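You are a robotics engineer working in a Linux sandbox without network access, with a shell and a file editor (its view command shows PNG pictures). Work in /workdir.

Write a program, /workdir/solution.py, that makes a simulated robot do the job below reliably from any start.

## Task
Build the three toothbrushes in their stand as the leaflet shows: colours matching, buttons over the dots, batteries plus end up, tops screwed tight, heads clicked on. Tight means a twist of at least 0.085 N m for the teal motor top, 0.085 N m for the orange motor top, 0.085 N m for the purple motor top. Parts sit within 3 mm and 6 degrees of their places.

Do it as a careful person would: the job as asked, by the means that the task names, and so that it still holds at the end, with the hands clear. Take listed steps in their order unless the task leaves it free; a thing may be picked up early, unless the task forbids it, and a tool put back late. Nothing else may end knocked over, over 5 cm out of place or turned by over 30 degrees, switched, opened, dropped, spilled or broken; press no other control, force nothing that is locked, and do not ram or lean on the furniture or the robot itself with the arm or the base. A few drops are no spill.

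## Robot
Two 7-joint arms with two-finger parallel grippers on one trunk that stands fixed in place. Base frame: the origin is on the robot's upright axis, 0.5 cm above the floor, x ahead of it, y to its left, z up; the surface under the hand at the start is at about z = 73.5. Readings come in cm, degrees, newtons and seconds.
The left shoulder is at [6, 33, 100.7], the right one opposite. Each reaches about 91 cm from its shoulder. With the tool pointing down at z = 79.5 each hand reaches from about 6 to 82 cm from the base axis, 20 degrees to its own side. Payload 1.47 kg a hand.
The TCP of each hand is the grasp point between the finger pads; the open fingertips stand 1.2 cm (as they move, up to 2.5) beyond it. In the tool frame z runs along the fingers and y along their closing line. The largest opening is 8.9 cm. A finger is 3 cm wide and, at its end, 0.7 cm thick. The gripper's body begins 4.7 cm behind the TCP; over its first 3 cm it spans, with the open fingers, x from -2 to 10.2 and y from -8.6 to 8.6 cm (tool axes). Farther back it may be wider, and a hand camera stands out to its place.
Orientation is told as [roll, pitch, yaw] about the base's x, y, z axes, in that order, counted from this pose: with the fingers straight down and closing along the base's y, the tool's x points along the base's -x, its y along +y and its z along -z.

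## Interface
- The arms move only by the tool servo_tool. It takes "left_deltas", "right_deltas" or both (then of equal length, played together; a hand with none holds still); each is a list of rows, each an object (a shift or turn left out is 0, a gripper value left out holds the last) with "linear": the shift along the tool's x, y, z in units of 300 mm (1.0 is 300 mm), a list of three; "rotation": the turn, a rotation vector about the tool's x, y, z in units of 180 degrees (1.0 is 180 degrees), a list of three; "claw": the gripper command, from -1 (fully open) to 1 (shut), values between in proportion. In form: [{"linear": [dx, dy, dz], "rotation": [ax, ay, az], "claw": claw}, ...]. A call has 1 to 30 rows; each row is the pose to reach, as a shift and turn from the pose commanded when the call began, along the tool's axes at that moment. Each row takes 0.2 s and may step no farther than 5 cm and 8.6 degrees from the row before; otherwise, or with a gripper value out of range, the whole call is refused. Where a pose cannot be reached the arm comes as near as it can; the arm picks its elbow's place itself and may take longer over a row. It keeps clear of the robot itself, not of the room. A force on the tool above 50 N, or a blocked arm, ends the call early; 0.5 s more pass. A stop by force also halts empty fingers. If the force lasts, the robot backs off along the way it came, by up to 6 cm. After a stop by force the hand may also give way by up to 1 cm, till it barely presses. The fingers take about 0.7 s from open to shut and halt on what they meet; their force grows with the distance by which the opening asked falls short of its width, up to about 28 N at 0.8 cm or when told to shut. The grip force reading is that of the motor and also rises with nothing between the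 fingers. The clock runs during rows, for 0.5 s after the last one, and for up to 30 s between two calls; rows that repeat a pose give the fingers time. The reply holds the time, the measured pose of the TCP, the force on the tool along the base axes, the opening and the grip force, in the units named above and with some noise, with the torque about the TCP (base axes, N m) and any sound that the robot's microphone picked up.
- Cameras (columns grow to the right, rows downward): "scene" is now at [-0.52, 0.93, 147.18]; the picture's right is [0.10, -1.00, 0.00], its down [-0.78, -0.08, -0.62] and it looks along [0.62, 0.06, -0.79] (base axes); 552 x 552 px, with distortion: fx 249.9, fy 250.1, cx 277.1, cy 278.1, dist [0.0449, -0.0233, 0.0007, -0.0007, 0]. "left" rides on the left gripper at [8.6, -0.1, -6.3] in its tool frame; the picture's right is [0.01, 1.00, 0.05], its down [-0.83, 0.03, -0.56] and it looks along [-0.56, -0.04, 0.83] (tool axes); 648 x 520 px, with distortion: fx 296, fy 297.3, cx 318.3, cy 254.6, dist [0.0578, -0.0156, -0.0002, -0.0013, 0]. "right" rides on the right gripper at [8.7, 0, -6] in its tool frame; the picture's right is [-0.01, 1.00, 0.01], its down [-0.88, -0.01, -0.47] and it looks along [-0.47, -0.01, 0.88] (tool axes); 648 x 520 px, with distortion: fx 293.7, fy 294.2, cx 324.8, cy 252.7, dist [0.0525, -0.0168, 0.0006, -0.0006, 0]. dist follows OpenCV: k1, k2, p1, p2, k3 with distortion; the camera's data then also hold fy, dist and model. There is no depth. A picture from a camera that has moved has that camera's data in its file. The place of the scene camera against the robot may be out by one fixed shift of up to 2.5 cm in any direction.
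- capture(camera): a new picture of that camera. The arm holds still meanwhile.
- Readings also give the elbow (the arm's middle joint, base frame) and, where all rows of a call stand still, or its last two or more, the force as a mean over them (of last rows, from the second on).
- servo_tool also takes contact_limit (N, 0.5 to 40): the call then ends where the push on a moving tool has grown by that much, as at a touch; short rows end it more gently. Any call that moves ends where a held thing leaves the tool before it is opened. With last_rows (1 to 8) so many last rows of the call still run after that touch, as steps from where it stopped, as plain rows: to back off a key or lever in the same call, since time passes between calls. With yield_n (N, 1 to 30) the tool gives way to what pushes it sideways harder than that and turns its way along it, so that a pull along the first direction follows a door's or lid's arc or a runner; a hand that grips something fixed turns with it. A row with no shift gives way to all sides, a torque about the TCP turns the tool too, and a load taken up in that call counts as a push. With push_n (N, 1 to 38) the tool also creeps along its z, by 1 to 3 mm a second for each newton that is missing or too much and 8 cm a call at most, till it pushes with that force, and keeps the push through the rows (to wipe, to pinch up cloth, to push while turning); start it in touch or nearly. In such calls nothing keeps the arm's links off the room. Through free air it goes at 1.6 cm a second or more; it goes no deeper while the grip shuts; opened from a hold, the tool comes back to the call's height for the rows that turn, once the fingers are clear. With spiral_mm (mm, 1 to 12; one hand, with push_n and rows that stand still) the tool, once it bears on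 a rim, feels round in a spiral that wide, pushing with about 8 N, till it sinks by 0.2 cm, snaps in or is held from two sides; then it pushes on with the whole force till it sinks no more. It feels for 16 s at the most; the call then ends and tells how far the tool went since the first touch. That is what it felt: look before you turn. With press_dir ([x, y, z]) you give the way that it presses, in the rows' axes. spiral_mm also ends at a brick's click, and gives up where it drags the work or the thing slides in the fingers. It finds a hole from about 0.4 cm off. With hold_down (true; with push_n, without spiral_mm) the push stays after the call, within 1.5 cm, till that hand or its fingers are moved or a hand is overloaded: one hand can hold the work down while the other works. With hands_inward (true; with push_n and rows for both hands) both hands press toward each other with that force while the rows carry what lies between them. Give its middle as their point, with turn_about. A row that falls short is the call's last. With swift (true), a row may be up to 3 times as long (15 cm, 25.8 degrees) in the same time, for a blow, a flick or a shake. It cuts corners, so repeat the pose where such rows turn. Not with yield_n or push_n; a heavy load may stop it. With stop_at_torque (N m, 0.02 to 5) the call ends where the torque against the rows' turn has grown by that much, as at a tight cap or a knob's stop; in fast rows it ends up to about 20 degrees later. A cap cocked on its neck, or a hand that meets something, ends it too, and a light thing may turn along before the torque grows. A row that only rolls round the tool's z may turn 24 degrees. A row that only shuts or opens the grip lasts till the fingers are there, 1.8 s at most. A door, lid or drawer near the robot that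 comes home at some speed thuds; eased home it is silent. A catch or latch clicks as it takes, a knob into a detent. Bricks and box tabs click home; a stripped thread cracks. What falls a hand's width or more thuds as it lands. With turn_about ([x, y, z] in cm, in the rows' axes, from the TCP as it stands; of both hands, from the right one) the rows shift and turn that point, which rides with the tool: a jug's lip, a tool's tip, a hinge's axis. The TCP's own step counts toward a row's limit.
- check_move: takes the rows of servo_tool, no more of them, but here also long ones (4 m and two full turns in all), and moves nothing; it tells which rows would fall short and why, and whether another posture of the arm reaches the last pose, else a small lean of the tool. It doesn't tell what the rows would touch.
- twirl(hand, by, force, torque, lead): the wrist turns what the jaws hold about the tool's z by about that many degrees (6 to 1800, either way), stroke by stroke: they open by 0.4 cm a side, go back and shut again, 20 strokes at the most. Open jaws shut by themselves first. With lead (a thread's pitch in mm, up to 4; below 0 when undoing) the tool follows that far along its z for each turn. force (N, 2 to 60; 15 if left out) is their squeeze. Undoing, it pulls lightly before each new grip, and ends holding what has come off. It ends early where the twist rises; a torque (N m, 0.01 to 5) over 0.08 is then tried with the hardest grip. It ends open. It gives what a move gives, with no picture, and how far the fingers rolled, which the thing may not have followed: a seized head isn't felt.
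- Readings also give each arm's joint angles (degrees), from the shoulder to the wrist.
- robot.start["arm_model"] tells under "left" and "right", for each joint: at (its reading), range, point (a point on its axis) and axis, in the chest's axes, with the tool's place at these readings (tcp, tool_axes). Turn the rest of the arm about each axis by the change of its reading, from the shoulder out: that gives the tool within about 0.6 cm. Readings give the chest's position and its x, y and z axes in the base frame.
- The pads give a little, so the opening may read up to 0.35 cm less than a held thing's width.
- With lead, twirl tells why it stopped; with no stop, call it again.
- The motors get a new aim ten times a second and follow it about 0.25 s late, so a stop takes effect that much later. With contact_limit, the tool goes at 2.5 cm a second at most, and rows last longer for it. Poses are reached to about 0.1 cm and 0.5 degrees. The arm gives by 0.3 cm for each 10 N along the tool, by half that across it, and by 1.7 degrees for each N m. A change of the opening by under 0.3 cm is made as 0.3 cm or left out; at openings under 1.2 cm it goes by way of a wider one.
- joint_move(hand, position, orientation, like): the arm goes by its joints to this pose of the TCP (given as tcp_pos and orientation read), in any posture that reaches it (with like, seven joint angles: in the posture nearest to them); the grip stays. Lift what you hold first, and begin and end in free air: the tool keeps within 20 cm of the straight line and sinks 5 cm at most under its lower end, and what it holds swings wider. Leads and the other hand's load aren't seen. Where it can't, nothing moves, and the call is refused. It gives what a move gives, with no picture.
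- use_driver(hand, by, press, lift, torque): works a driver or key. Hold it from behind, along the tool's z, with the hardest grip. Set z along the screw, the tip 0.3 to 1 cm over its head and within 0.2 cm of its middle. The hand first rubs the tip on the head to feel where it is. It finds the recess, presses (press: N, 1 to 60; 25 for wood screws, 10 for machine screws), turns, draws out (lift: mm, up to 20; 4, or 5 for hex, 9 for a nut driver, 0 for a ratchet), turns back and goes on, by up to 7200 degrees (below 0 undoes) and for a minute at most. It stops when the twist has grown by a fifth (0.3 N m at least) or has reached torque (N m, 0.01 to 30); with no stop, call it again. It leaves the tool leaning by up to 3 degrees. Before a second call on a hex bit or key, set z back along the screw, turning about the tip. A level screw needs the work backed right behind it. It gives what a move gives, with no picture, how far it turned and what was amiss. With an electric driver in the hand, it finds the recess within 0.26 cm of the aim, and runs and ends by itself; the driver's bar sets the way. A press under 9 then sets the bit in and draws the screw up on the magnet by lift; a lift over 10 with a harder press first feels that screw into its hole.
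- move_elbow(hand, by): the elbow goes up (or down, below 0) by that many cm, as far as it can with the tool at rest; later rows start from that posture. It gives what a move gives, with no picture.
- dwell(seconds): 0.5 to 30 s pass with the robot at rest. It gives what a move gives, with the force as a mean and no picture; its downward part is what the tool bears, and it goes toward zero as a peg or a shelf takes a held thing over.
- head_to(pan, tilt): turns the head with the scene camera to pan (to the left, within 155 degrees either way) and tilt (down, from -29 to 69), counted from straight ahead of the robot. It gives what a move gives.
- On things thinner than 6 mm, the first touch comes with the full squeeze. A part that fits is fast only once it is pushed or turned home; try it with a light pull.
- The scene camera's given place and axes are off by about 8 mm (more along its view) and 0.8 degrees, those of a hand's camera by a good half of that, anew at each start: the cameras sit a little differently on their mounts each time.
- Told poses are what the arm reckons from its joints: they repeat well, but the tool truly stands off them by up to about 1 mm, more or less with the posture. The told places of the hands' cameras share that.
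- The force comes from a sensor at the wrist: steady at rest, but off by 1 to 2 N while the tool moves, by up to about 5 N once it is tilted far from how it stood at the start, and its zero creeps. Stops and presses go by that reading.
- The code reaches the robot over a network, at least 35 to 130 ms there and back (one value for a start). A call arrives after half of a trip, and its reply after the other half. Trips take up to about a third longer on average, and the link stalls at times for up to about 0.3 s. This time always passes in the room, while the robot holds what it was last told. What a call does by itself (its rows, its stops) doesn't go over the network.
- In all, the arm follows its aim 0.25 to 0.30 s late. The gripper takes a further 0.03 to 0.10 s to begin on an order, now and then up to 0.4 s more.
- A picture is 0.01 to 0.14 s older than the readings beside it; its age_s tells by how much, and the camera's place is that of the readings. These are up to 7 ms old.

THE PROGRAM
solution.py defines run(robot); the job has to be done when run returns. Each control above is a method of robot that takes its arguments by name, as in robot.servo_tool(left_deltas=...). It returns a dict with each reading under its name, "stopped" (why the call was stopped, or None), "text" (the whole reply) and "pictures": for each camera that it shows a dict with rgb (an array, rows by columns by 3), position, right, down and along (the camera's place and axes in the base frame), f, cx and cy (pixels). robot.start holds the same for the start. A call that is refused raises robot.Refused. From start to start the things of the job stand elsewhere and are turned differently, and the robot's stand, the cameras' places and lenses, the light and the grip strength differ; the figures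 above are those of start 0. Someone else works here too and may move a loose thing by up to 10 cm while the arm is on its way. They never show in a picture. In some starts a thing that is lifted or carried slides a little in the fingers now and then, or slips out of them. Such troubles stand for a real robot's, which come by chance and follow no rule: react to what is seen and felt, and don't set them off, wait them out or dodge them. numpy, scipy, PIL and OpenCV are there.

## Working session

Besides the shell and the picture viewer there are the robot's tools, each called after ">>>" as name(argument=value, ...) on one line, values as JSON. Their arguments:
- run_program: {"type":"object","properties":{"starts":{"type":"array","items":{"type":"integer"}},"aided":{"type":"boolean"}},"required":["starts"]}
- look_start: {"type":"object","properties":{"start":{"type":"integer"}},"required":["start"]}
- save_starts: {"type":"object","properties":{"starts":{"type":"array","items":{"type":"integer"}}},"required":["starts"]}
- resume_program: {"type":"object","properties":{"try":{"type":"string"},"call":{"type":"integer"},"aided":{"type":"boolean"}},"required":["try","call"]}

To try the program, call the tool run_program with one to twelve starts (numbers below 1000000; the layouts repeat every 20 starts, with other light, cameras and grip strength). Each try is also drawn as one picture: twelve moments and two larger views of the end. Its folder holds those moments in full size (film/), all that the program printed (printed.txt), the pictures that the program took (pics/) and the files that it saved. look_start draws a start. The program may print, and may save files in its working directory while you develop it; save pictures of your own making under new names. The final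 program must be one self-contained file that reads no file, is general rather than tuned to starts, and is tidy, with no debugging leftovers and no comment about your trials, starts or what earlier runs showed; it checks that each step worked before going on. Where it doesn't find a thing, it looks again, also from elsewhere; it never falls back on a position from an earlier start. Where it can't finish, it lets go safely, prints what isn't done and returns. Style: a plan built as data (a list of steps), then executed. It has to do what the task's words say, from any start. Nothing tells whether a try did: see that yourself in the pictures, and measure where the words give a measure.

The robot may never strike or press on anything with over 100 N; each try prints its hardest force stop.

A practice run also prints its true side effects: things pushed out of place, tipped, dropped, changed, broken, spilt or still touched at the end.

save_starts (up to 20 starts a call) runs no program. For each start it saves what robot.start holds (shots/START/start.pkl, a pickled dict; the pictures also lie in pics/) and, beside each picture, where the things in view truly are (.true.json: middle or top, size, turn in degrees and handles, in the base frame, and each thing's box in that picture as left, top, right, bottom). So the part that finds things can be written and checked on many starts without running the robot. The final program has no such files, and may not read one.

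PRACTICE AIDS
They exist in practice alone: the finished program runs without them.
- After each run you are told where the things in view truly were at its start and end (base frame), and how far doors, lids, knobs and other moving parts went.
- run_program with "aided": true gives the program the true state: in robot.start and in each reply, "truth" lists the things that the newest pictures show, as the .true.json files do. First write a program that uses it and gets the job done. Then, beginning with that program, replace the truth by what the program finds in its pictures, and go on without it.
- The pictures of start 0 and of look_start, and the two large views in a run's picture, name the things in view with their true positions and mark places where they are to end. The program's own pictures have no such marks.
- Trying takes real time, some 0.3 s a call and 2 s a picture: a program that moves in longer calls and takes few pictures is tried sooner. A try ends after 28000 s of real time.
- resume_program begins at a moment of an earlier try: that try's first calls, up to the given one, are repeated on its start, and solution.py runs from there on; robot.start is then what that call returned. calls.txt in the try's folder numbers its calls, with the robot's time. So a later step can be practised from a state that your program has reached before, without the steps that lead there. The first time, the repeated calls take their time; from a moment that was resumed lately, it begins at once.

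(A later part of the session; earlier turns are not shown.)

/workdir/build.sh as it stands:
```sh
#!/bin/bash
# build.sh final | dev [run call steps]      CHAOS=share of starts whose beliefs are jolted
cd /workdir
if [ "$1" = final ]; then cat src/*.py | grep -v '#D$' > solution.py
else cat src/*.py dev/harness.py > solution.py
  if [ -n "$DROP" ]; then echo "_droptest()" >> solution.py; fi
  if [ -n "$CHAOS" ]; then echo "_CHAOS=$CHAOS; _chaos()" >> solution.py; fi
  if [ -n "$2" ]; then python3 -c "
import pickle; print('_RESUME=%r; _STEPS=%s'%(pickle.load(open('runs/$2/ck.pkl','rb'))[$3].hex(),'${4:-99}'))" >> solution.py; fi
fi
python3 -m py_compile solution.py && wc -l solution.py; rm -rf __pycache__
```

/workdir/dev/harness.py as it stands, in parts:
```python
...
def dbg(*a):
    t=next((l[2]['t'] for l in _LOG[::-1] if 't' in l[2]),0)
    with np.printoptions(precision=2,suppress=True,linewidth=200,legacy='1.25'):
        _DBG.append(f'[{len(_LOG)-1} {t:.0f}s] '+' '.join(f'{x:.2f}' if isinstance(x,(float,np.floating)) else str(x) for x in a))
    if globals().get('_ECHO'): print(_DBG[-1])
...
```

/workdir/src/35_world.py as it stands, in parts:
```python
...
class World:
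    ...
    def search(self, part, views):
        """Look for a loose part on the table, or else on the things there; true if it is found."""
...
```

```bash
cd /workdir && grep -E "calibrated" runs/042_start419/dbg.txt; grep -E "inspect" runs/042_start419/dbg.txt | cut -c1-110; python3 - <<'E'
import re,glob,numpy as np,collections
D=collections.defaultdict(list)
for f in glob.glob('/workdir/runs/0[2-4]*/dbg.txt'):
    if int(f.split('/')[3][:3])<26: continue
    for l in open(f):
        m=re.search(r"inspect \w+ brush's (\w+) \[(.*?)\] \[(.*?)\]",l)
        if m: D[m[1]].append((float(m[2].split()[2]),f.split('/')[3]))
for k,v in D.items():
    v.sort(); z=np.array([a for a,_ in v]); print(k,len(z),np.percentile(z,[0,1,5,50,95,99]).round(2),v[:4])
E
```

```text
[79 100s] calibrated True [5, 4] 12 0.99 ERR[0.05 0.04 0.05] yaw -0.1 scale 1.004
[144 228s] inspect purple brush's handle [-0.01  0.01 -0.03] [-0.03  0.28 -1.04]
[178 282s] inspect orange brush's handle [ 0.06  0.   -0.07] [-0.07  0.22  0.58]
[215 341s] inspect teal brush's handle [ 0.07  0.04 -0.12] [ 0.07  0.11 -0.45]
[247 398s] inspect purple brush's battery [ 0.06  0.06 -0.04] [ -0.05   0.01 -45.95]
[277 448s] inspect orange brush's battery [ 0.03  0.05 -0.07] [ -0.03  -0.   -44.55]
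[311 508s] inspect teal brush's battery [ 0.01  0.03 -0.04] [ -0.05  -0.01 -59.96]
[344 567s] inspect purple brush's top [-0.    0.01  0.21] [ -0.01   0.09 -28.92]
[445 724s] inspect purple brush's handle [-0.05  0.07 -0.18] [-0.13  0.09  3.75]
[469 754s] inspect purple brush's handle [-0.05  0.11 -0.26] [-0.14  0.13  4.45]
[487 779s] inspect purple brush's handle [ 0.01  0.12 -0.21] [-0.13  0.08 -3.18]
[505 804s] inspect purple brush's handle [-0.02  0.08 -0.2 ] [-0.15  0.09  0.49]
[545 870s] inspect orange brush's top [-0.03 -0.01  0.27] [  0.06  -0.07 -91.4 ]
[631 1014s] inspect orange brush's handle [-0.    0.01 -0.28] [-0.2   0.04  2.74]
[649 1038s] inspect orange brush's handle [-0.02  0.   -0.24] [-0.26  0.03 -2.23]
[685 1096s] inspect teal brush's top [0.08 0.04 0.18] [ -0.01   0.04 -59.12]
[760 1227s] inspect teal brush's handle [-0.07  0.06 -0.21] [-0.13  0.06  3.44]
[779 1258s] inspect teal brush's handle [-0.04  0.02 -0.19] [-0.12  0.04 -0.9 ]
[855 1388s] inspect purple brush's head [-0.01  0.09  0.04] [-0.13  0.06 -0.04]
[907 1472s] inspect orange brush's head [0.08 0.03 0.09] [-0.21  0.15  0.88]
[953 1549s] inspect teal brush's head [ 0.01 -0.    0.15] [-0.04  0.11  2.19]
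[960 1557s] inspect purple brush's handle [-0.06  0.13 -0.32] [-0.17  0.04  1.83]
[967 1566s] inspect orange brush's handle [ 0.02  0.11 -0.38] [-0.24  0.   -3.01]
[975 1576s] inspect teal brush's handle [-0.    0.1  -0.33] [-0.16  0.02 -1.5 ]
handle 581 [-0.38 -0.28 -0.24 -0.12  0.    0.04] [(-0.38, '042_start419'), (-0.33, '042_start419'), (-0.32, '042_start419'), (-0.3, '028_start143')]
battery 189 [-0.1  -0.1  -0.08 -0.01  0.06  0.08] [(-0.1, '027_start139'), (-0.1, '028_start149'), (-0.1, '030_start167'), (-0.1, '030_start167')]
top 181 [0.04 0.08 0.1  0.2  0.3  0.33] [(0.04, '039_start301'), (0.07, '028_start141'), (0.08, '030_start175'), (0.08, '035_start263')]
head 158 [-0.2  -0.1  -0.07 -0.02  0.05  0.09] [(-0.2, '040_start327'), (-0.1, '036_start265'), (-0.1, '040_start326'), (-0.09, '040_start327')]
```

```bash
cd /workdir && ./build.sh final && cmp solution.py data/final_042.py && awk 'length>100' solution.py; grep -nE 'dbg|versus|#D|checkpoint|resumed|open\(' solution.py
```

```text
1856 solution.py
```

>>> run_program(starts=[420,421,422,423,424,425,427,428,439,446,452,449])

```text
start 420: the program ran to its end; ended at 1400 s after 849 calls; force stops 0; side effects: none; picture: runs/043_start420/film.png
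truly, at the start (base frame, cm): toothbrush stand middle [58.6, 8.7, 75.3], turned -81.0 degrees; teal toothbrush handle middle [43.6, 8.9, 77.1], turned 4.0 degrees; toothbrush battery middle [61.6, 34.9, 76.0], turned -151.0 degrees; orange toothbrush handle middle [68.9, 23.9, 77.1], turned -70.0 degrees; toothbrush battery middle [67.5, 42.7, 76.0], turned 0.0 degrees; purple toothbrush handle middle [37.8, 19.2, 77.1], turned 69.0 degrees; toothbrush battery middle [70.6, 6.8, 76.0], turned -31.0 degrees; teal motor top middle [75.4, -26.8, 74.6], turned 76.0 degrees; teal brush head middle [63.1, -15.0, 78.0], turned -80.0 degrees; orange motor top middle [70.0, 16.1, 74.7], turned 131.0 degrees; orange brush head middle [63.4, -10.0, 78.0], turned -90.0 degrees; purple motor top middle [55.6, -28.7, 74.7], turned -143.0 degrees; purple brush head middle [65.0, -21.3, 78.0], turned -99.0 degrees; battery block middle [54.0, 34.7, 74.4], turned -73.0 degrees; peg block middle [63.9, -15.7, 74.7], turned -85.0 degrees
truly, at the end (base frame, cm): toothbrush stand middle [58.6, 8.7, 75.3], turned -82.0 degrees; teal toothbrush handle middle [57.9, 16.0, 78.7], turned -82.0 degrees; orange toothbrush handle middle [59.0, 8.8, 78.7], turned -81.0 degrees; purple toothbrush handle middle [60.1, 1.6, 78.7], turned -82.0 degrees; teal motor top middle [57.9, 16.0, 84.2], turned 53.0 degrees; teal brush head middle [57.7, 16.0, 88.8], turned -82.0 degrees; orange motor top middle [59.0, 8.8, 84.2], turned 104.0 degrees; orange brush head middle [58.8, 8.7, 88.8], turned -81.0 degrees; purple motor top middle [60.1, 1.6, 84.2], turned 109.0 degrees; purple brush head middle [59.8, 1.5, 88.8], turned -79.0 degrees; battery block middle [54.0, 34.7, 74.4], turned -73.0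 degrees
Could not set the orange brush's top on: the arm stopped (left hand): the held thing left the tool; the commanded pose is now the measured one.
All done.

start 421: the program ran to its end; ended at 1205 s after 780 calls; force stops 0; side effects: none; picture: runs/043_start421/film.png
truly, at the start (base frame, cm): toothbrush stand middle [56.6, 14.8, 76.3], turned 167.0 degrees; teal toothbrush handle middle [45.9, 35.9, 78.2], turned -178.0 degrees; toothbrush battery middle [54.4, 46.2, 77.0], turned 26.0 degrees; orange toothbrush handle middle [69.2, 27.3, 78.2], turned 119.0 degrees; toothbrush battery middle [37.7, 19.9, 77.0], turned 50.0 degrees; purple toothbrush handle middle [42.0, -4.6, 78.2], turned -76.0 degrees; toothbrush battery middle [40.4, 27.2, 77.0], turned 9.0 degrees; teal motor top middle [60.1, 5.2, 75.7], turned -105.0 degrees; teal brush head middle [48.3, -18.1, 79.1], turned -102.0 degrees; orange motor top middle [49.8, -4.5, 75.7], turned 166.0 degrees; orange brush head middle [46.5, -26.6, 79.1], turned -106.0 degrees; purple motor top middle [66.4, -33.3, 75.7], turned 47.0 degrees; purple brush head middle [45.2, -23.4, 79.1], turned -107.0 degrees; battery block middle [55.5, 33.6, 75.4], turned -100.0 degrees; peg block middle [46.6, -21.7, 75.7], turned -110.0 degrees; leaflet middle [87.3, 15.7, 87.8], turned -92.0 degrees
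truly, at the end (base frame, cm): toothbrush stand middle [56.6, 14.8, 76.3], turned 167.0 degrees; teal toothbrush handle middle [63.9, 12.7, 79.8], turned 167.0 degrees; orange toothbrush handle middle [56.6, 14.4, 79.8], turned 168.0 degrees; purple toothbrush handle middle [49.3, 16.1, 79.8], turned 168.0 degrees; teal motor top middle [63.9, 12.7, 85.4], turned -27.0 degrees; teal brush head middle [63.9, 12.9, 90.1], turned 167.0 degrees; orange motor top middle [56.6, 14.4, 85.4], turned 150.0 degrees; orange brush head middle [56.6, 14.6, 90.1], turned 165.0 degrees; purple motor top middle [49.3, 16.1, 85.4], turned 149.0 degrees; purple brush head middle [49.4, 16.3, 90.1], turned 168.0 degrees; battery block middle [55.5, 33.6, 75.4], turned -100.0 degrees; peg block middle [46.6, -21.7, 75.7], turned -110.0 degrees
All done.

start 422: the program ran to its end; ended at 1229 s after 783 calls; force stops 0; side effects: none; picture: runs/043_start422/film.png
truly, at the start (base frame, cm): toothbrush stand middle [56.9, -9.4, 75.0], turned 178.0 degrees; teal toothbrush handle middle [33.1, -3.5, 76.8], turned -103.0 degrees; toothbrush battery middle [40.2, 6.6, 75.7], turned -43.0 degrees; orange toothbrush handle middle [41.3, -26.9, 76.8], turned -54.0 degrees; toothbrush battery middle [38.7, -5.8, 75.7], turned 120.0 degrees; purple toothbrush handle middle [58.8, 23.8, 76.8], turned -54.0 degrees; toothbrush battery middle [54.1, 21.3, 75.7], turned -39.0 degrees; teal motor top middle [58.4, -42.3, 74.3], turned 82.0 degrees; teal brush head middle [46.5, -42.6, 77.8], turned -114.0 degrees; orange motor top middle [51.1, -28.1, 74.3], turned 176.0 degrees; orange brush head middle [44.7, -45.4, 77.8], turned -101.0 degrees; purple motor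 top middle [47.9, -56.8, 74.3], turned 136.0 degrees; purple brush head middle [47.2, -35.5, 77.8], turned -91.0 degrees; battery block middle [55.1, 6.5, 74.1], turned 135.0 degrees; peg block middle [47.4, -40.4, 74.5], turned -103.0 degrees; leaflet middle [81.2, -14.6, 86.4], turned -95.0 degrees
truly, at the end (base frame, cm): toothbrush stand middle [57.0, -9.4, 75.0], turned 177.0 degrees; teal toothbrush handle middle [64.4, -10.2, 78.4], turned 177.0 degrees; orange toothbrush handle middle [57.1, -9.8, 78.4], turned 177.0 degrees; purple toothbrush handle middle [49.6, -9.5, 78.4], turned 178.0 degrees; teal motor top middle [64.4, -10.2, 84.0], turned 61.0 degrees; teal brush head middle [64.4, -9.9, 88.7], turned 177.0 degrees; orange motor top middle [57.1, -9.8, 84.0], turned 48.0 degrees; orange brush head middle [57.1, -9.6, 88.7], turned 177.0 degrees; purple motor top middle [49.6, -9.5, 84.0], turned 74.0 degrees; purple brush head middle [49.6, -9.2, 88.7], turned 177.0 degrees; peg block middle [47.4, -40.4, 74.5], turned -103.0 degrees
All done.

start 423: the program ran to its end; ended at 1166 s after 731 calls; force stops 0; side effects: none; picture: runs/043_start423/film.png
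truly, at the start (base frame, cm): toothbrush stand middle [53.3, -8.6, 75.1], turned -14.0 degrees; teal toothbrush handle middle [52.0, 13.5, 76.8], turned -5.0 degrees; toothbrush battery middle [77.3, 26.4, 75.7], turned 139.0 degrees; orange toothbrush handle middle [48.1, 34.2, 76.8], turned 156.0 degrees; toothbrush battery middle [45.7, 19.0, 75.7], turned -175.0 degrees; purple toothbrush handle middle [76.2, 22.0, 76.8], turned -155.0 degrees; toothbrush battery middle [71.4, 10.8, 75.7], turned 158.0 degrees; teal motor top middle [39.6, -35.0, 74.4], turned 174.0 degrees; teal brush head middle [60.9, -21.0, 77.7], turned -126.0 degrees; orange motor top middle [45.0, -28.3, 74.5], turned 148.0 degrees; orange brush head middle [59.6, -25.0, 77.7], turned -128.0 degrees; purple motor top middle [76.5, -11.7, 74.5], turned 142.0 degrees; purple brush head middle [55.7, -28.7, 77.7], turned -127.0 degrees; battery block middle [65.7, 21.7, 74.2], turned -54.0 degrees; peg block middle [58.8, -27.0, 74.5], turned -123.0 degrees
truly, at the end (base frame, cm): toothbrush stand middle [53.3, -8.7, 75.1], turned -14.0 degrees; teal toothbrush handle middle [46.6, -6.6, 78.4], turned -14.0 degrees; orange toothbrush handle middle [53.4, -8.3, 78.4], turned -14.0 degrees; purple toothbrush handle middle [60.3, -10.0, 78.4], turned -15.0 degrees; teal motor top middle [46.6, -6.6, 83.7], turned 140.0 degrees; teal brush head middle [46.5, -6.8, 88.1], turned -16.0 degrees; orange motor top middle [53.4, -8.3, 83.7], turned 150.0 degrees; orange brush head middle [53.4, -8.5, 88.1], turned -14.0 degrees; purple motor top middle [60.3, -10.0, 83.7], turned -149.0 degrees; purple brush head middle [60.2, -10.2, 88.1], turned -16.0 degrees; peg block middle [58.8,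 -27.0, 74.5], turned -123.0 degrees
All done.

start 424: the program ran to its end; ended at 1434 s after 904 calls; force stops 0; side effects: none; picture: runs/043_start424/film.png
truly, at the start (base frame, cm): toothbrush stand middle [47.4, -4.5, 76.6], turned 101.0 degrees; teal toothbrush handle middle [63.2, -16.4, 78.6], turned 119.0 degrees; toothbrush battery middle [66.0, 0.4, 77.4], turned -125.0 degrees; orange toothbrush handle middle [50.9, 25.2, 78.6], turned -35.0 degrees; toothbrush battery middle [70.0, 23.7, 77.4], turned 94.0 degrees; purple toothbrush handle middle [61.6, 7.5, 78.6], turned 41.0 degrees; toothbrush battery middle [59.8, 36.3, 77.4], turned 87.0 degrees; teal motor top middle [42.2, -37.4, 75.9], turned 172.0 degrees; teal brush head middle [51.2, -24.5, 79.6], turned -87.0 degrees; orange motor top middle [44.6, -26.3, 75.9], turned 171.0 degrees; orange brush head middle [57.7, -34.5, 79.6], turned -36.0 degrees; purple motor top middle [71.9, -16.5, 75.9], turned -97.0 degrees; purple brush head middle [52.7, -29.8, 79.6], turned -69.0 degrees; peg block middle [54.8, -29.7, 76.0], turned -74.0 degrees; battery block middle [62.6, 22.9, 75.6], turned -65.0 degrees
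truly, at the end (base frame, cm): toothbrush stand middle [47.4, -4.5, 76.6], turned 101.0 degrees; teal toothbrush handle middle [48.5, -12.4, 80.3], turned 101.0 degrees; orange toothbrush handle middle [47.0, -4.5, 80.3], turned 100.0 degrees; purple toothbrush handle middle [45.4, 3.4, 80.3], turned 101.0 degrees; toothbrush battery middle [45.4, 3.4, 82.9], turned 50.0 degrees; teal motor top middle [48.5, -12.4, 86.4], turned -121.0 degrees; teal brush head middle [48.7, -12.3, 91.4], turned 101.0 degrees; orange motor top middle [47.0, -4.5, 86.4], turned -91.0 degrees; orange brush head middle [47.2, -4.4, 91.5], turned 101.0 degrees; purple motor top middle [45.4, 3.4, 86.4], turned -152.0 degrees; purple brush head middle [45.6, 3.4, 91.4], turned 101.0 degrees; peg block middle [54.8, -29.7, 76.0], turned -74.0 degrees
Could not set the teal brush's top on: the teal brush's top slipped out of the fingers.
All done.

start 425: the program ran to its end; ended at 1352 s after 783 calls; force stops 0; side effects: none; picture: runs/043_start425/film.png
truly, at the start (base frame, cm): toothbrush stand middle [34.1, -11.9, 74.9], turned -52.0 degrees; teal toothbrush handle middle [43.6, 26.6, 76.8], turned -9.0 degrees; toothbrush battery middle [31.6, 31.8, 75.6], turned -45.0 degrees; orange toothbrush handle middle [32.5, 19.0, 76.8], turned -7.0 degrees; toothbrush battery middle [25.6, 11.5, 75.6], turned 179.0 degrees; purple toothbrush handle middle [36.3, 24.2, 76.8], turned -38.0 degrees; toothbrush battery middle [37.5, 16.1, 75.6], turned 80.0 degrees; teal motor top middle [32.7, -31.0, 74.2], turned -135.0 degrees; teal brush head middle [51.2, -28.1, 77.7], turned -113.0 degrees; orange motor top middle [53.9, -4.1, 74.2], turned -127.0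 degrees; orange brush head middle [53.1, -25.5, 77.7], turned -108.0 degrees; purple motor top middle [53.1, -15.7, 74.2], turned -110.0 degrees; purple brush head middle [51.3, -31.6, 77.7], turned -131.0 degrees; peg block middle [51.4, -28.2, 74.2], turned -113.0 degrees; battery block middle [54.1, 16.4, 73.9], turned -81.0 degrees; leaflet middle [72.5, 1.5, 86.3], turned -90.0 degrees
truly, at the end (base frame, cm): toothbrush stand middle [34.1, -11.8, 74.9], turned -52.0 degrees; teal toothbrush handle middle [29.7, -5.4, 78.5], turned -51.0 degrees; orange toothbrush handle middle [34.5, -11.5, 78.5], turned -52.0 degrees; purple toothbrush handle middle [39.2, -17.6, 78.5], turned -51.0 degrees; teal motor top middle [29.7, -5.4, 84.3], turned -25.0 degrees; teal brush head middle [29.6, -5.6, 89.2], turned -51.0 degrees; orange motor top middle [34.5, -11.5, 84.3], turned -82.0 degrees; orange brush head middle [34.3, -11.7, 89.2], turned -52.0 degrees; purple motor top middle [39.2, -17.6, 84.3], turned -53.0 degrees; purple brush head middle [39.0, -17.8, 89.2], turned -53.0 degrees; peg block middle [51.4, -28.2, 74.2], turned -113.0 degrees
All done.

start 427: the program ran to its end; ended at 1408 s after 840 calls; force stops 0; side effects: none; picture: runs/043_start427/film.png
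truly, at the start (base frame, cm): toothbrush stand middle [57.9, 1.8, 76.1], turned 69.0 degrees; teal toothbrush handle middle [41.9, 18.4, 77.9], turned -100.0 degrees; toothbrush battery middle [52.8, 23.2, 76.8], turned 96.0 degrees; orange toothbrush handle middle [46.4, 3.5, 77.9], turned 137.0 degrees; toothbrush battery middle [41.2, 28.1, 76.8], turned 128.0 degrees; purple toothbrush handle middle [67.6, 1.6, 77.9], turned 8.0 degrees; toothbrush battery middle [70.3, 29.5, 76.8], turned -13.0 degrees; teal motor top middle [58.7, -32.5, 75.5], turned -149.0 degrees; teal brush head middle [76.8, -11.9, 78.8], turned -117.0 degrees; orange motor top middle [59.5, -16.0, 75.5], turned -163.0 degrees; orange brush head middle [72.9, -22.1, 78.8], turned -107.0 degrees; purple motor top middle [51.1, -26.2, 75.5], turned -44.0 degrees; purple brush head middle [75.5, -14.8, 78.8], turned -119.0 degrees; battery block middle [53.8, 29.8, 75.2], turned -34.0 degrees
truly, at the end (base frame, cm): toothbrush stand middle [57.8, 1.8, 76.1], turned 69.0 degrees; teal toothbrush handle middle [54.8, -4.9, 79.5], turned 69.0 degrees; orange toothbrush handle middle [57.4, 1.9, 79.5], turned 69.0 degrees; purple toothbrush handle middle [60.0, 8.8, 79.5], turned 68.0 degrees; teal motor top middle [54.8, -4.9, 85.1], turned 15.0 degrees; teal brush head middle [55.0, -5.0, 89.6], turned 67.0 degrees; orange motor top middle [57.4, 1.9, 85.1], turned -105.0 degrees; orange brush head middle [57.6, 1.8, 89.6], turned 70.0 degrees; purple motor top middle [60.0, 8.8, 85.1], turned -126.0 degrees; purple brush head middle [60.3, 8.7, 89.6], turned 69.0 degrees; battery block middle [53.8, 29.8, 75.2], turned -34.0 degrees
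All done.

start 428: the program ran to its end; ended at 1357 s after 795 calls; force stops 0; side effects: none; picture: runs/043_start428/film.png
truly, at the start (base frame, cm): toothbrush stand middle [61.0, -3.1, 74.9], turned -61.0 degrees; teal toothbrush handle middle [44.8, 9.5, 76.7], turned 51.0 degrees; toothbrush battery middle [35.3, 17.1, 75.6], turned 47.0 degrees; orange toothbrush handle middle [49.2, 11.2, 76.7], turned 28.0 degrees; toothbrush battery middle [63.4, 10.6, 75.6], turned -39.0 degrees; purple toothbrush handle middle [38.3, -6.0, 76.7], turned -60.0 degrees; toothbrush battery middle [46.8, -6.3, 75.6], turned 91.0 degrees; teal motor top middle [53.4, -16.7, 74.3], turned -76.0 degrees; teal brush head middle [53.6, -23.0, 77.7], turned -79.0 degrees; orange motor top middle [72.8, -43.2, 74.3], turned 84.0 degrees; orange brush head middle [59.5, -31.4, 77.7], turned -71.0 degrees; purple motor top middle [42.6, -38.1, 74.3], turned -71.0 degrees; purple brush head middle [58.5, -27.4, 77.7], turned -54.0 degrees; peg block middle [57.5, -28.8, 74.4], turned -70.0 degrees; battery block middle [64.9, 23.9, 75.5], turned -76.0 degrees
truly, at the end (base frame, cm): toothbrush stand middle [61.0, -3.2, 74.9], turned -62.0 degrees; teal toothbrush handle middle [58.0, 3.4, 78.2], turned -61.0 degrees; orange toothbrush handle middle [61.4, -3.0, 78.2], turned -61.0 degrees; purple toothbrush handle middle [64.8, -9.3, 78.2], turned -61.0 degrees; teal motor top middle [58.0, 3.4, 83.7], turned 10.0 degrees; teal brush head middle [57.8, 3.3, 88.2], turned -61.0 degrees; orange motor top middle [61.4, -3.0, 83.7], turned 65.0 degrees; orange brush head middle [61.2, -3.1, 88.2], turned -62.0 degrees; purple motor top middle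 [64.8, -9.3, 83.7], turned 62.0 degrees; purple brush head middle [64.6, -9.4, 88.2], turned -61.0 degrees; peg block middle [57.5, -28.8, 74.4], turned -70.0 degrees
All done.

start 439: the program ran to its end; ended at 1531 s after 1015 calls; force stops 0; side effects: none; picture: runs/043_start439/film.png
truly, at the start (base frame, cm): toothbrush stand middle [71.8, -5.1, 75.1], turned 12.0 degrees; teal toothbrush handle middle [78.3, 11.9, 77.0], turned 84.0 degrees; toothbrush battery middle [49.6, 18.5, 75.9], turned 108.0 degrees; orange toothbrush handle middle [52.3, 5.1, 77.0], turned -167.0 degrees; toothbrush battery middle [52.2, 26.3, 75.9], turned -19.0 degrees; purple toothbrush handle middle [70.7, 12.7, 77.0], turned -179.0 degrees; toothbrush battery middle [57.6, 19.8, 75.9], turned 167.0 degrees; teal motor top middle [55.6, -26.2, 74.5], turned 52.0 degrees; teal brush head middle [65.8, -23.9, 78.0], turned -99.0 degrees; orange motor top middle [51.2, -16.0, 74.5], turned -128.0 degrees; orange brush head middle [68.7, -21.4, 78.0], turned -116.0 degrees; purple motor top middle [64.2, -34.8, 74.5], turned -107.0 degrees; purple brush head middle [71.5, -16.3, 78.0], turned -123.0 degrees; peg block middle [69.7, -19.2, 74.6], turned -117.0 degrees
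truly, at the end (base frame, cm): toothbrush stand middle [71.9, -5.1, 75.1], turned 12.0 degrees; teal toothbrush handle middle [64.4, -6.2, 78.7], turned 10.0 degrees; orange toothbrush handle middle [71.8, -4.7, 78.7], turned 11.0 degrees; purple toothbrush handle middle [79.2, -3.2, 78.7], turned 10.0 degrees; toothbrush battery middle [64.5, -6.2, 81.1], turned 136.0 degrees; teal motor top middle [64.4, -6.2, 84.4], turned -60.0 degrees; teal brush head middle [64.5, -6.4, 89.1], turned 12.0 degrees; orange motor top middle [71.8, -4.7, 84.4], turned -88.0 degrees; orange brush head middle [71.8, -4.9, 89.1], turned 11.0 degrees; purple motor top middle [79.2, -3.2, 84.4], turned 72.0 degrees; purple brush head middle [79.2, -3.4, 89.1], turned 11.0 degrees
All done.

start 446: the program ran to its end; ended at 1227 s after 766 calls; force stops 0; side effects: none; picture: runs/043_start446/film.png
truly, at the start (base frame, cm): toothbrush stand middle [36.5, 1.4, 75.8], turned 104.0 degrees; teal toothbrush handle middle [52.0, 37.6, 77.7], turned -158.0 degrees; toothbrush battery middle [48.6, 4.7, 76.5], turned 96.0 degrees; orange toothbrush handle middle [50.8, -2.3, 77.7], turned -151.0 degrees; toothbrush battery middle [39.9, 27.9, 76.5], turned 18.0 degrees; purple toothbrush handle middle [54.1, -5.7, 77.7], turned 137.0 degrees; toothbrush battery middle [45.9, -5.1, 76.5], turned -157.0 degrees; teal motor top middle [49.5, -18.8, 75.2], turned -132.0 degrees; teal brush head middle [60.1, -22.6, 78.7], turned -88.0 degrees; orange motor top middle [48.6, 12.0, 75.2], turned 15.0 degrees; orange brush head middle [60.0, -12.5, 78.7], turned -93.0 degrees; purple motor top middle [55.2, -36.1, 75.2], turned 47.0 degrees; purple brush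 head middle [61.6, -15.2, 78.7], turned -88.0 degrees; battery block middle [51.3, 23.6, 74.9], turned -85.0 degrees; peg block middle [61.7, -18.1, 75.3], turned -89.0 degrees; leaflet middle [80.8, -11.5, 87.3], turned -77.0 degrees
truly, at the end (base frame, cm): toothbrush stand middle [36.4, 1.4, 75.8], turned 104.0 degrees; teal toothbrush handle middle [37.9, -5.9, 79.3], turned 104.0 degrees; orange toothbrush handle middle [36.0, 1.3, 79.3], turned 105.0 degrees; purple toothbrush handle middle [34.3, 8.5, 79.3], turned 105.0 degrees; teal motor top middle [37.9, -5.9, 84.9], turned -165.0 degrees; teal brush head middle [38.1, -5.8, 89.5], turned 104.0 degrees; orange motor top middle [36.0, 1.3, 84.9], turned -173.0 degrees; orange brush head middle [36.3, 1.4, 89.5], turned 103.0 degrees; purple motor top middle [34.3, 8.5, 84.9], turned 174.0 degrees; purple brush head middle [34.5, 8.6, 89.5], turned 104.0 degrees; battery block middle [51.3, 23.6, 74.9], turned -85.0 degrees
All done.

start 452: the program ran to its end; ended at 1340 s after 813 calls; force stops 0; side effects: none; picture: runs/043_start452/film.png
truly, at the start (base frame, cm): toothbrush stand middle [51.8, -1.4, 75.3], turned -96.0 degrees; teal toothbrush handle middle [32.8, 0.7, 77.3], turned -66.0 degrees; toothbrush battery middle [67.5, 20.2, 76.0], turned -65.0 degrees; orange toothbrush handle middle [40.3, 1.2, 77.3], turned -71.0 degrees; toothbrush battery middle [35.5, 25.0, 76.0], turned -123.0 degrees; purple toothbrush handle middle [64.9, 6.8, 77.3], turned -8.0 degrees; toothbrush battery middle [53.8, 32.2, 76.0], turned -47.0 degrees; teal motor top middle [58.7, -15.5, 74.6], turned 140.0 degrees; teal brush head middle [58.9, -27.2, 78.2], turned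 -114.0 degrees; orange motor top middle [46.1, -43.4, 74.6], turned 68.0 degrees; orange brush head middle [58.4, -36.1, 78.2], turned -95.0 degrees; purple motor top middle [37.9, -6.0, 74.6], turned 157.0 degrees; purple brush head middle [59.4, -30.5, 78.2], turned -55.0 degrees; peg block middle [58.1, -32.7, 74.6], turned -91.0 degrees; leaflet middle [81.2, -17.0, 86.6], turned -90.0 degrees; battery block middle [59.4, 23.9, 76.0], turned -107.0 degrees
truly, at the end (base frame, cm): toothbrush stand middle [51.7, -1.5, 75.3], turned -96.0 degrees; teal toothbrush handle middle [52.9, 6.4, 79.0], turned -95.0 degrees; orange toothbrush handle middle [52.2, -1.5, 79.0], turned -96.0 degrees; purple toothbrush handle middle [51.4, -9.4, 79.0], turned -95.0 degrees; toothbrush battery middle [51.4, -9.4, 81.5], turned -93.0 degrees; teal motor top middle [52.9, 6.4, 84.9], turned -98.0 degrees; teal brush head middle [52.7, 6.4, 89.9], turned -94.0 degrees; orange motor top middle [52.2, -1.5, 84.9], turned -28.0 degrees; orange brush head middle [51.9, -1.5, 89.9], turned -94.0 degrees; purple motor top middle [51.4, -9.4, 84.9], turned 24.0 degrees; purple brush head middle [51.2, -9.4, 89.9], turned -95.0 degrees; peg block middle [58.1, -32.7, 74.6], turned -91.0 degrees; battery block middle [59.4, 23.9, 76.0], turned -107.0 degrees
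All done.

start 449: the program ran to its end; ended at 1383 s after 860 calls; force stops 0; side effects: none; picture: runs/043_start449/film.png
truly, at the start (base frame, cm): toothbrush stand middle [62.0, 0.1, 75.4], turned -92.0 degrees; teal toothbrush handle middle [81.4, -0.1, 77.3], turned -2.0 degrees; toothbrush battery middle [76.0, 9.4, 76.1], turned 100.0 degrees; orange toothbrush handle middle [38.6, 28.2, 77.3], turned 73.0 degrees; toothbrush battery middle [44.3, -4.8, 76.1], turned -159.0 degrees; purple toothbrush handle middle [75.4, -4.9, 77.3], turned -39.0 degrees; toothbrush battery middle [49.1, 1.5, 76.1], turned -97.0 degrees; teal motor top middle [61.3, -41.2, 74.7], turned -60.0 degrees; teal brush head middle [70.8, -17.4, 78.2], turned -65.0 degrees; orange motor top middle [51.0, -8.0, 74.8], turned 17.0 degrees; orange brush head middle [70.8, -20.8, 78.2], turned -62.0 degrees; purple motor top middle [55.3, -18.2, 74.8], turned -9.0 degrees; purple brush head middle [74.3, -22.3, 78.2], turned -81.0 degrees; battery block middle [62.0, 26.4, 74.5], turned -84.0 degrees; peg block middle [72.6, -19.4, 74.8], turned -76.0 degrees
truly, at the end (base frame, cm): toothbrush stand middle [62.1, 0.0, 75.4], turned -92.0 degrees; teal toothbrush handle middle [62.7, 7.6, 78.9], turned -92.0 degrees; orange toothbrush handle middle [62.5, 0.1, 78.9], turned -91.0 degrees; toothbrush battery middle [62.2, -7.4, 81.3], turned -132.0 degrees; purple toothbrush handle middle [62.2, -7.4, 78.9], turned -91.0 degrees; teal motor top middle [62.7, 7.6, 84.6], turned -73.0 degrees; teal brush head middle [62.5, 7.6, 89.3], turned -91.0 degrees; orange motor top middle [62.5, 0.1, 84.6], turned -87.0 degrees; orange brush head middle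 [62.2, 0.1, 89.3], turned -93.0 degrees; purple motor top middle [62.2, -7.4, 84.6], turned -17.0 degrees; purple brush head middle [62.0, -7.4, 89.3], turned -92.0 degrees; battery block middle [62.0, 26.4, 74.5], turned -84.0 degrees
All done.
```

View /workdir/runs/043_start420/film.png

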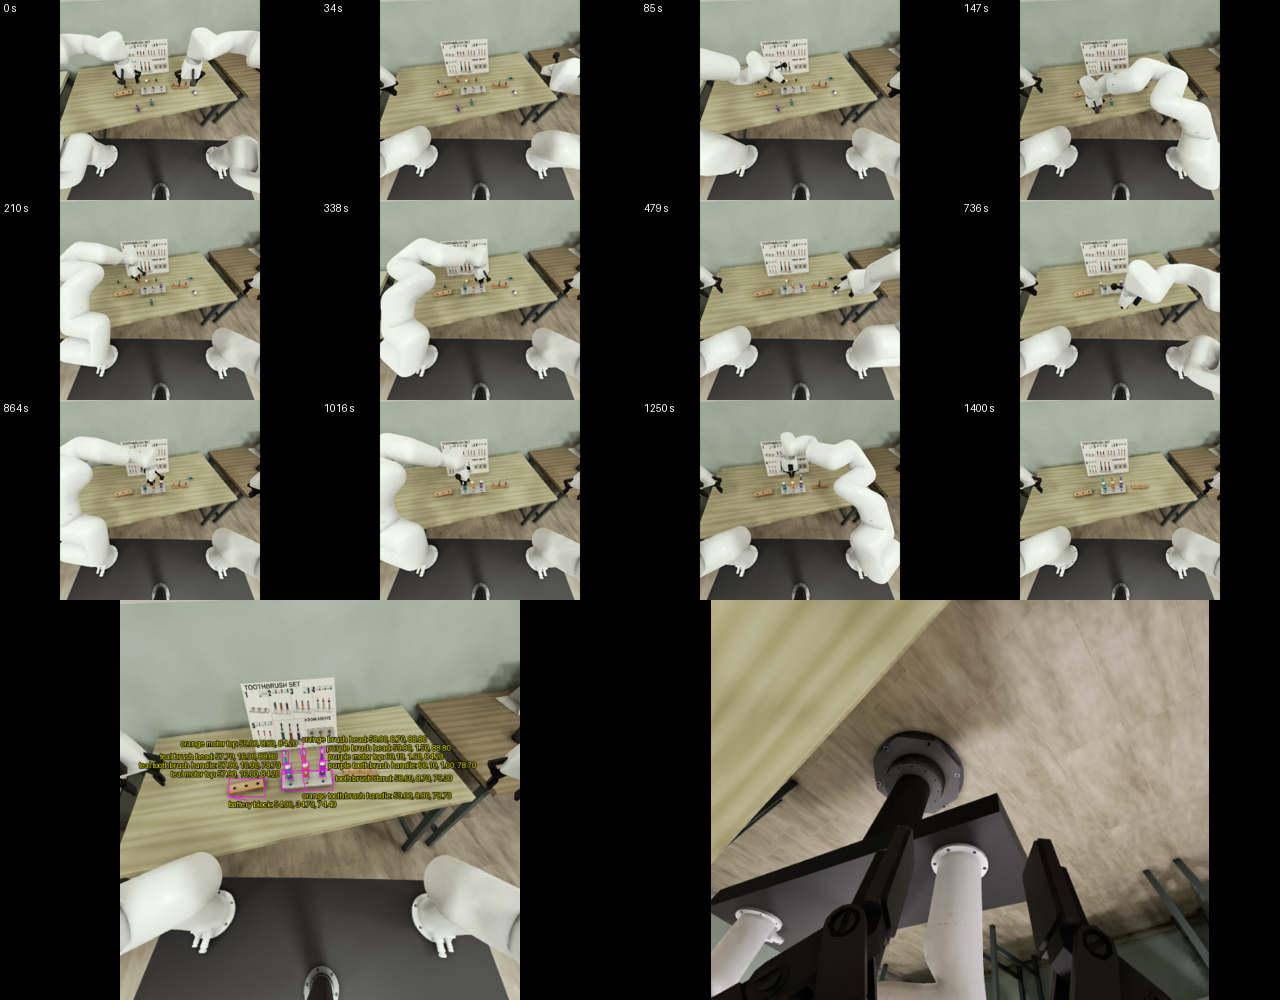

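View /workdir/runs/043_start424/film.png

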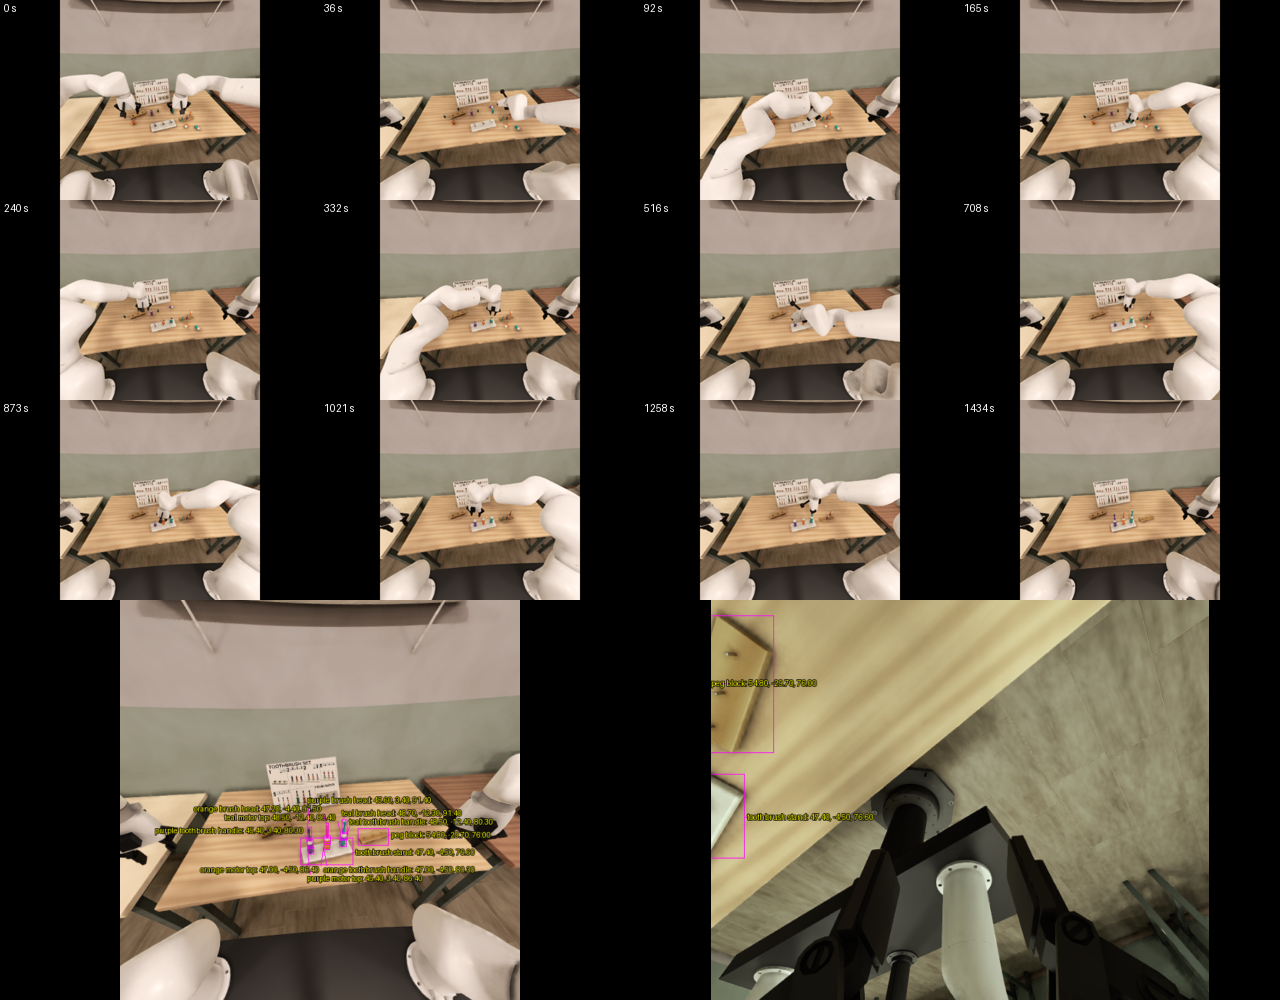

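```bash
cd /workdir && cmp solution.py runs/043_start449/solution.py && echo same; grep -nE 'truth|pickle|open\(|dbg|imwrite|imread|TODO|start [0-9]' solution.py; grep -n 'print(' solution.py; awk 'length>100' solution.py | wc -l; cat runs/043_start*/printed.txt | sort | uniq -c | cut -c1-170
```

```text
same
1839:            print(f"Could not {step.words}: {setback}.")
1856:    print("Not done: " + "; ".join(step.words for step in undone) if undone else "All done.")
0
     12 All done.
      1 Could not set the orange brush's top on: the arm stopped (left hand): the held thing left the tool; the commanded pose is now the measured one.
      1 Could not set the teal brush's top on: the teal brush's top slipped out of the fingers.
```

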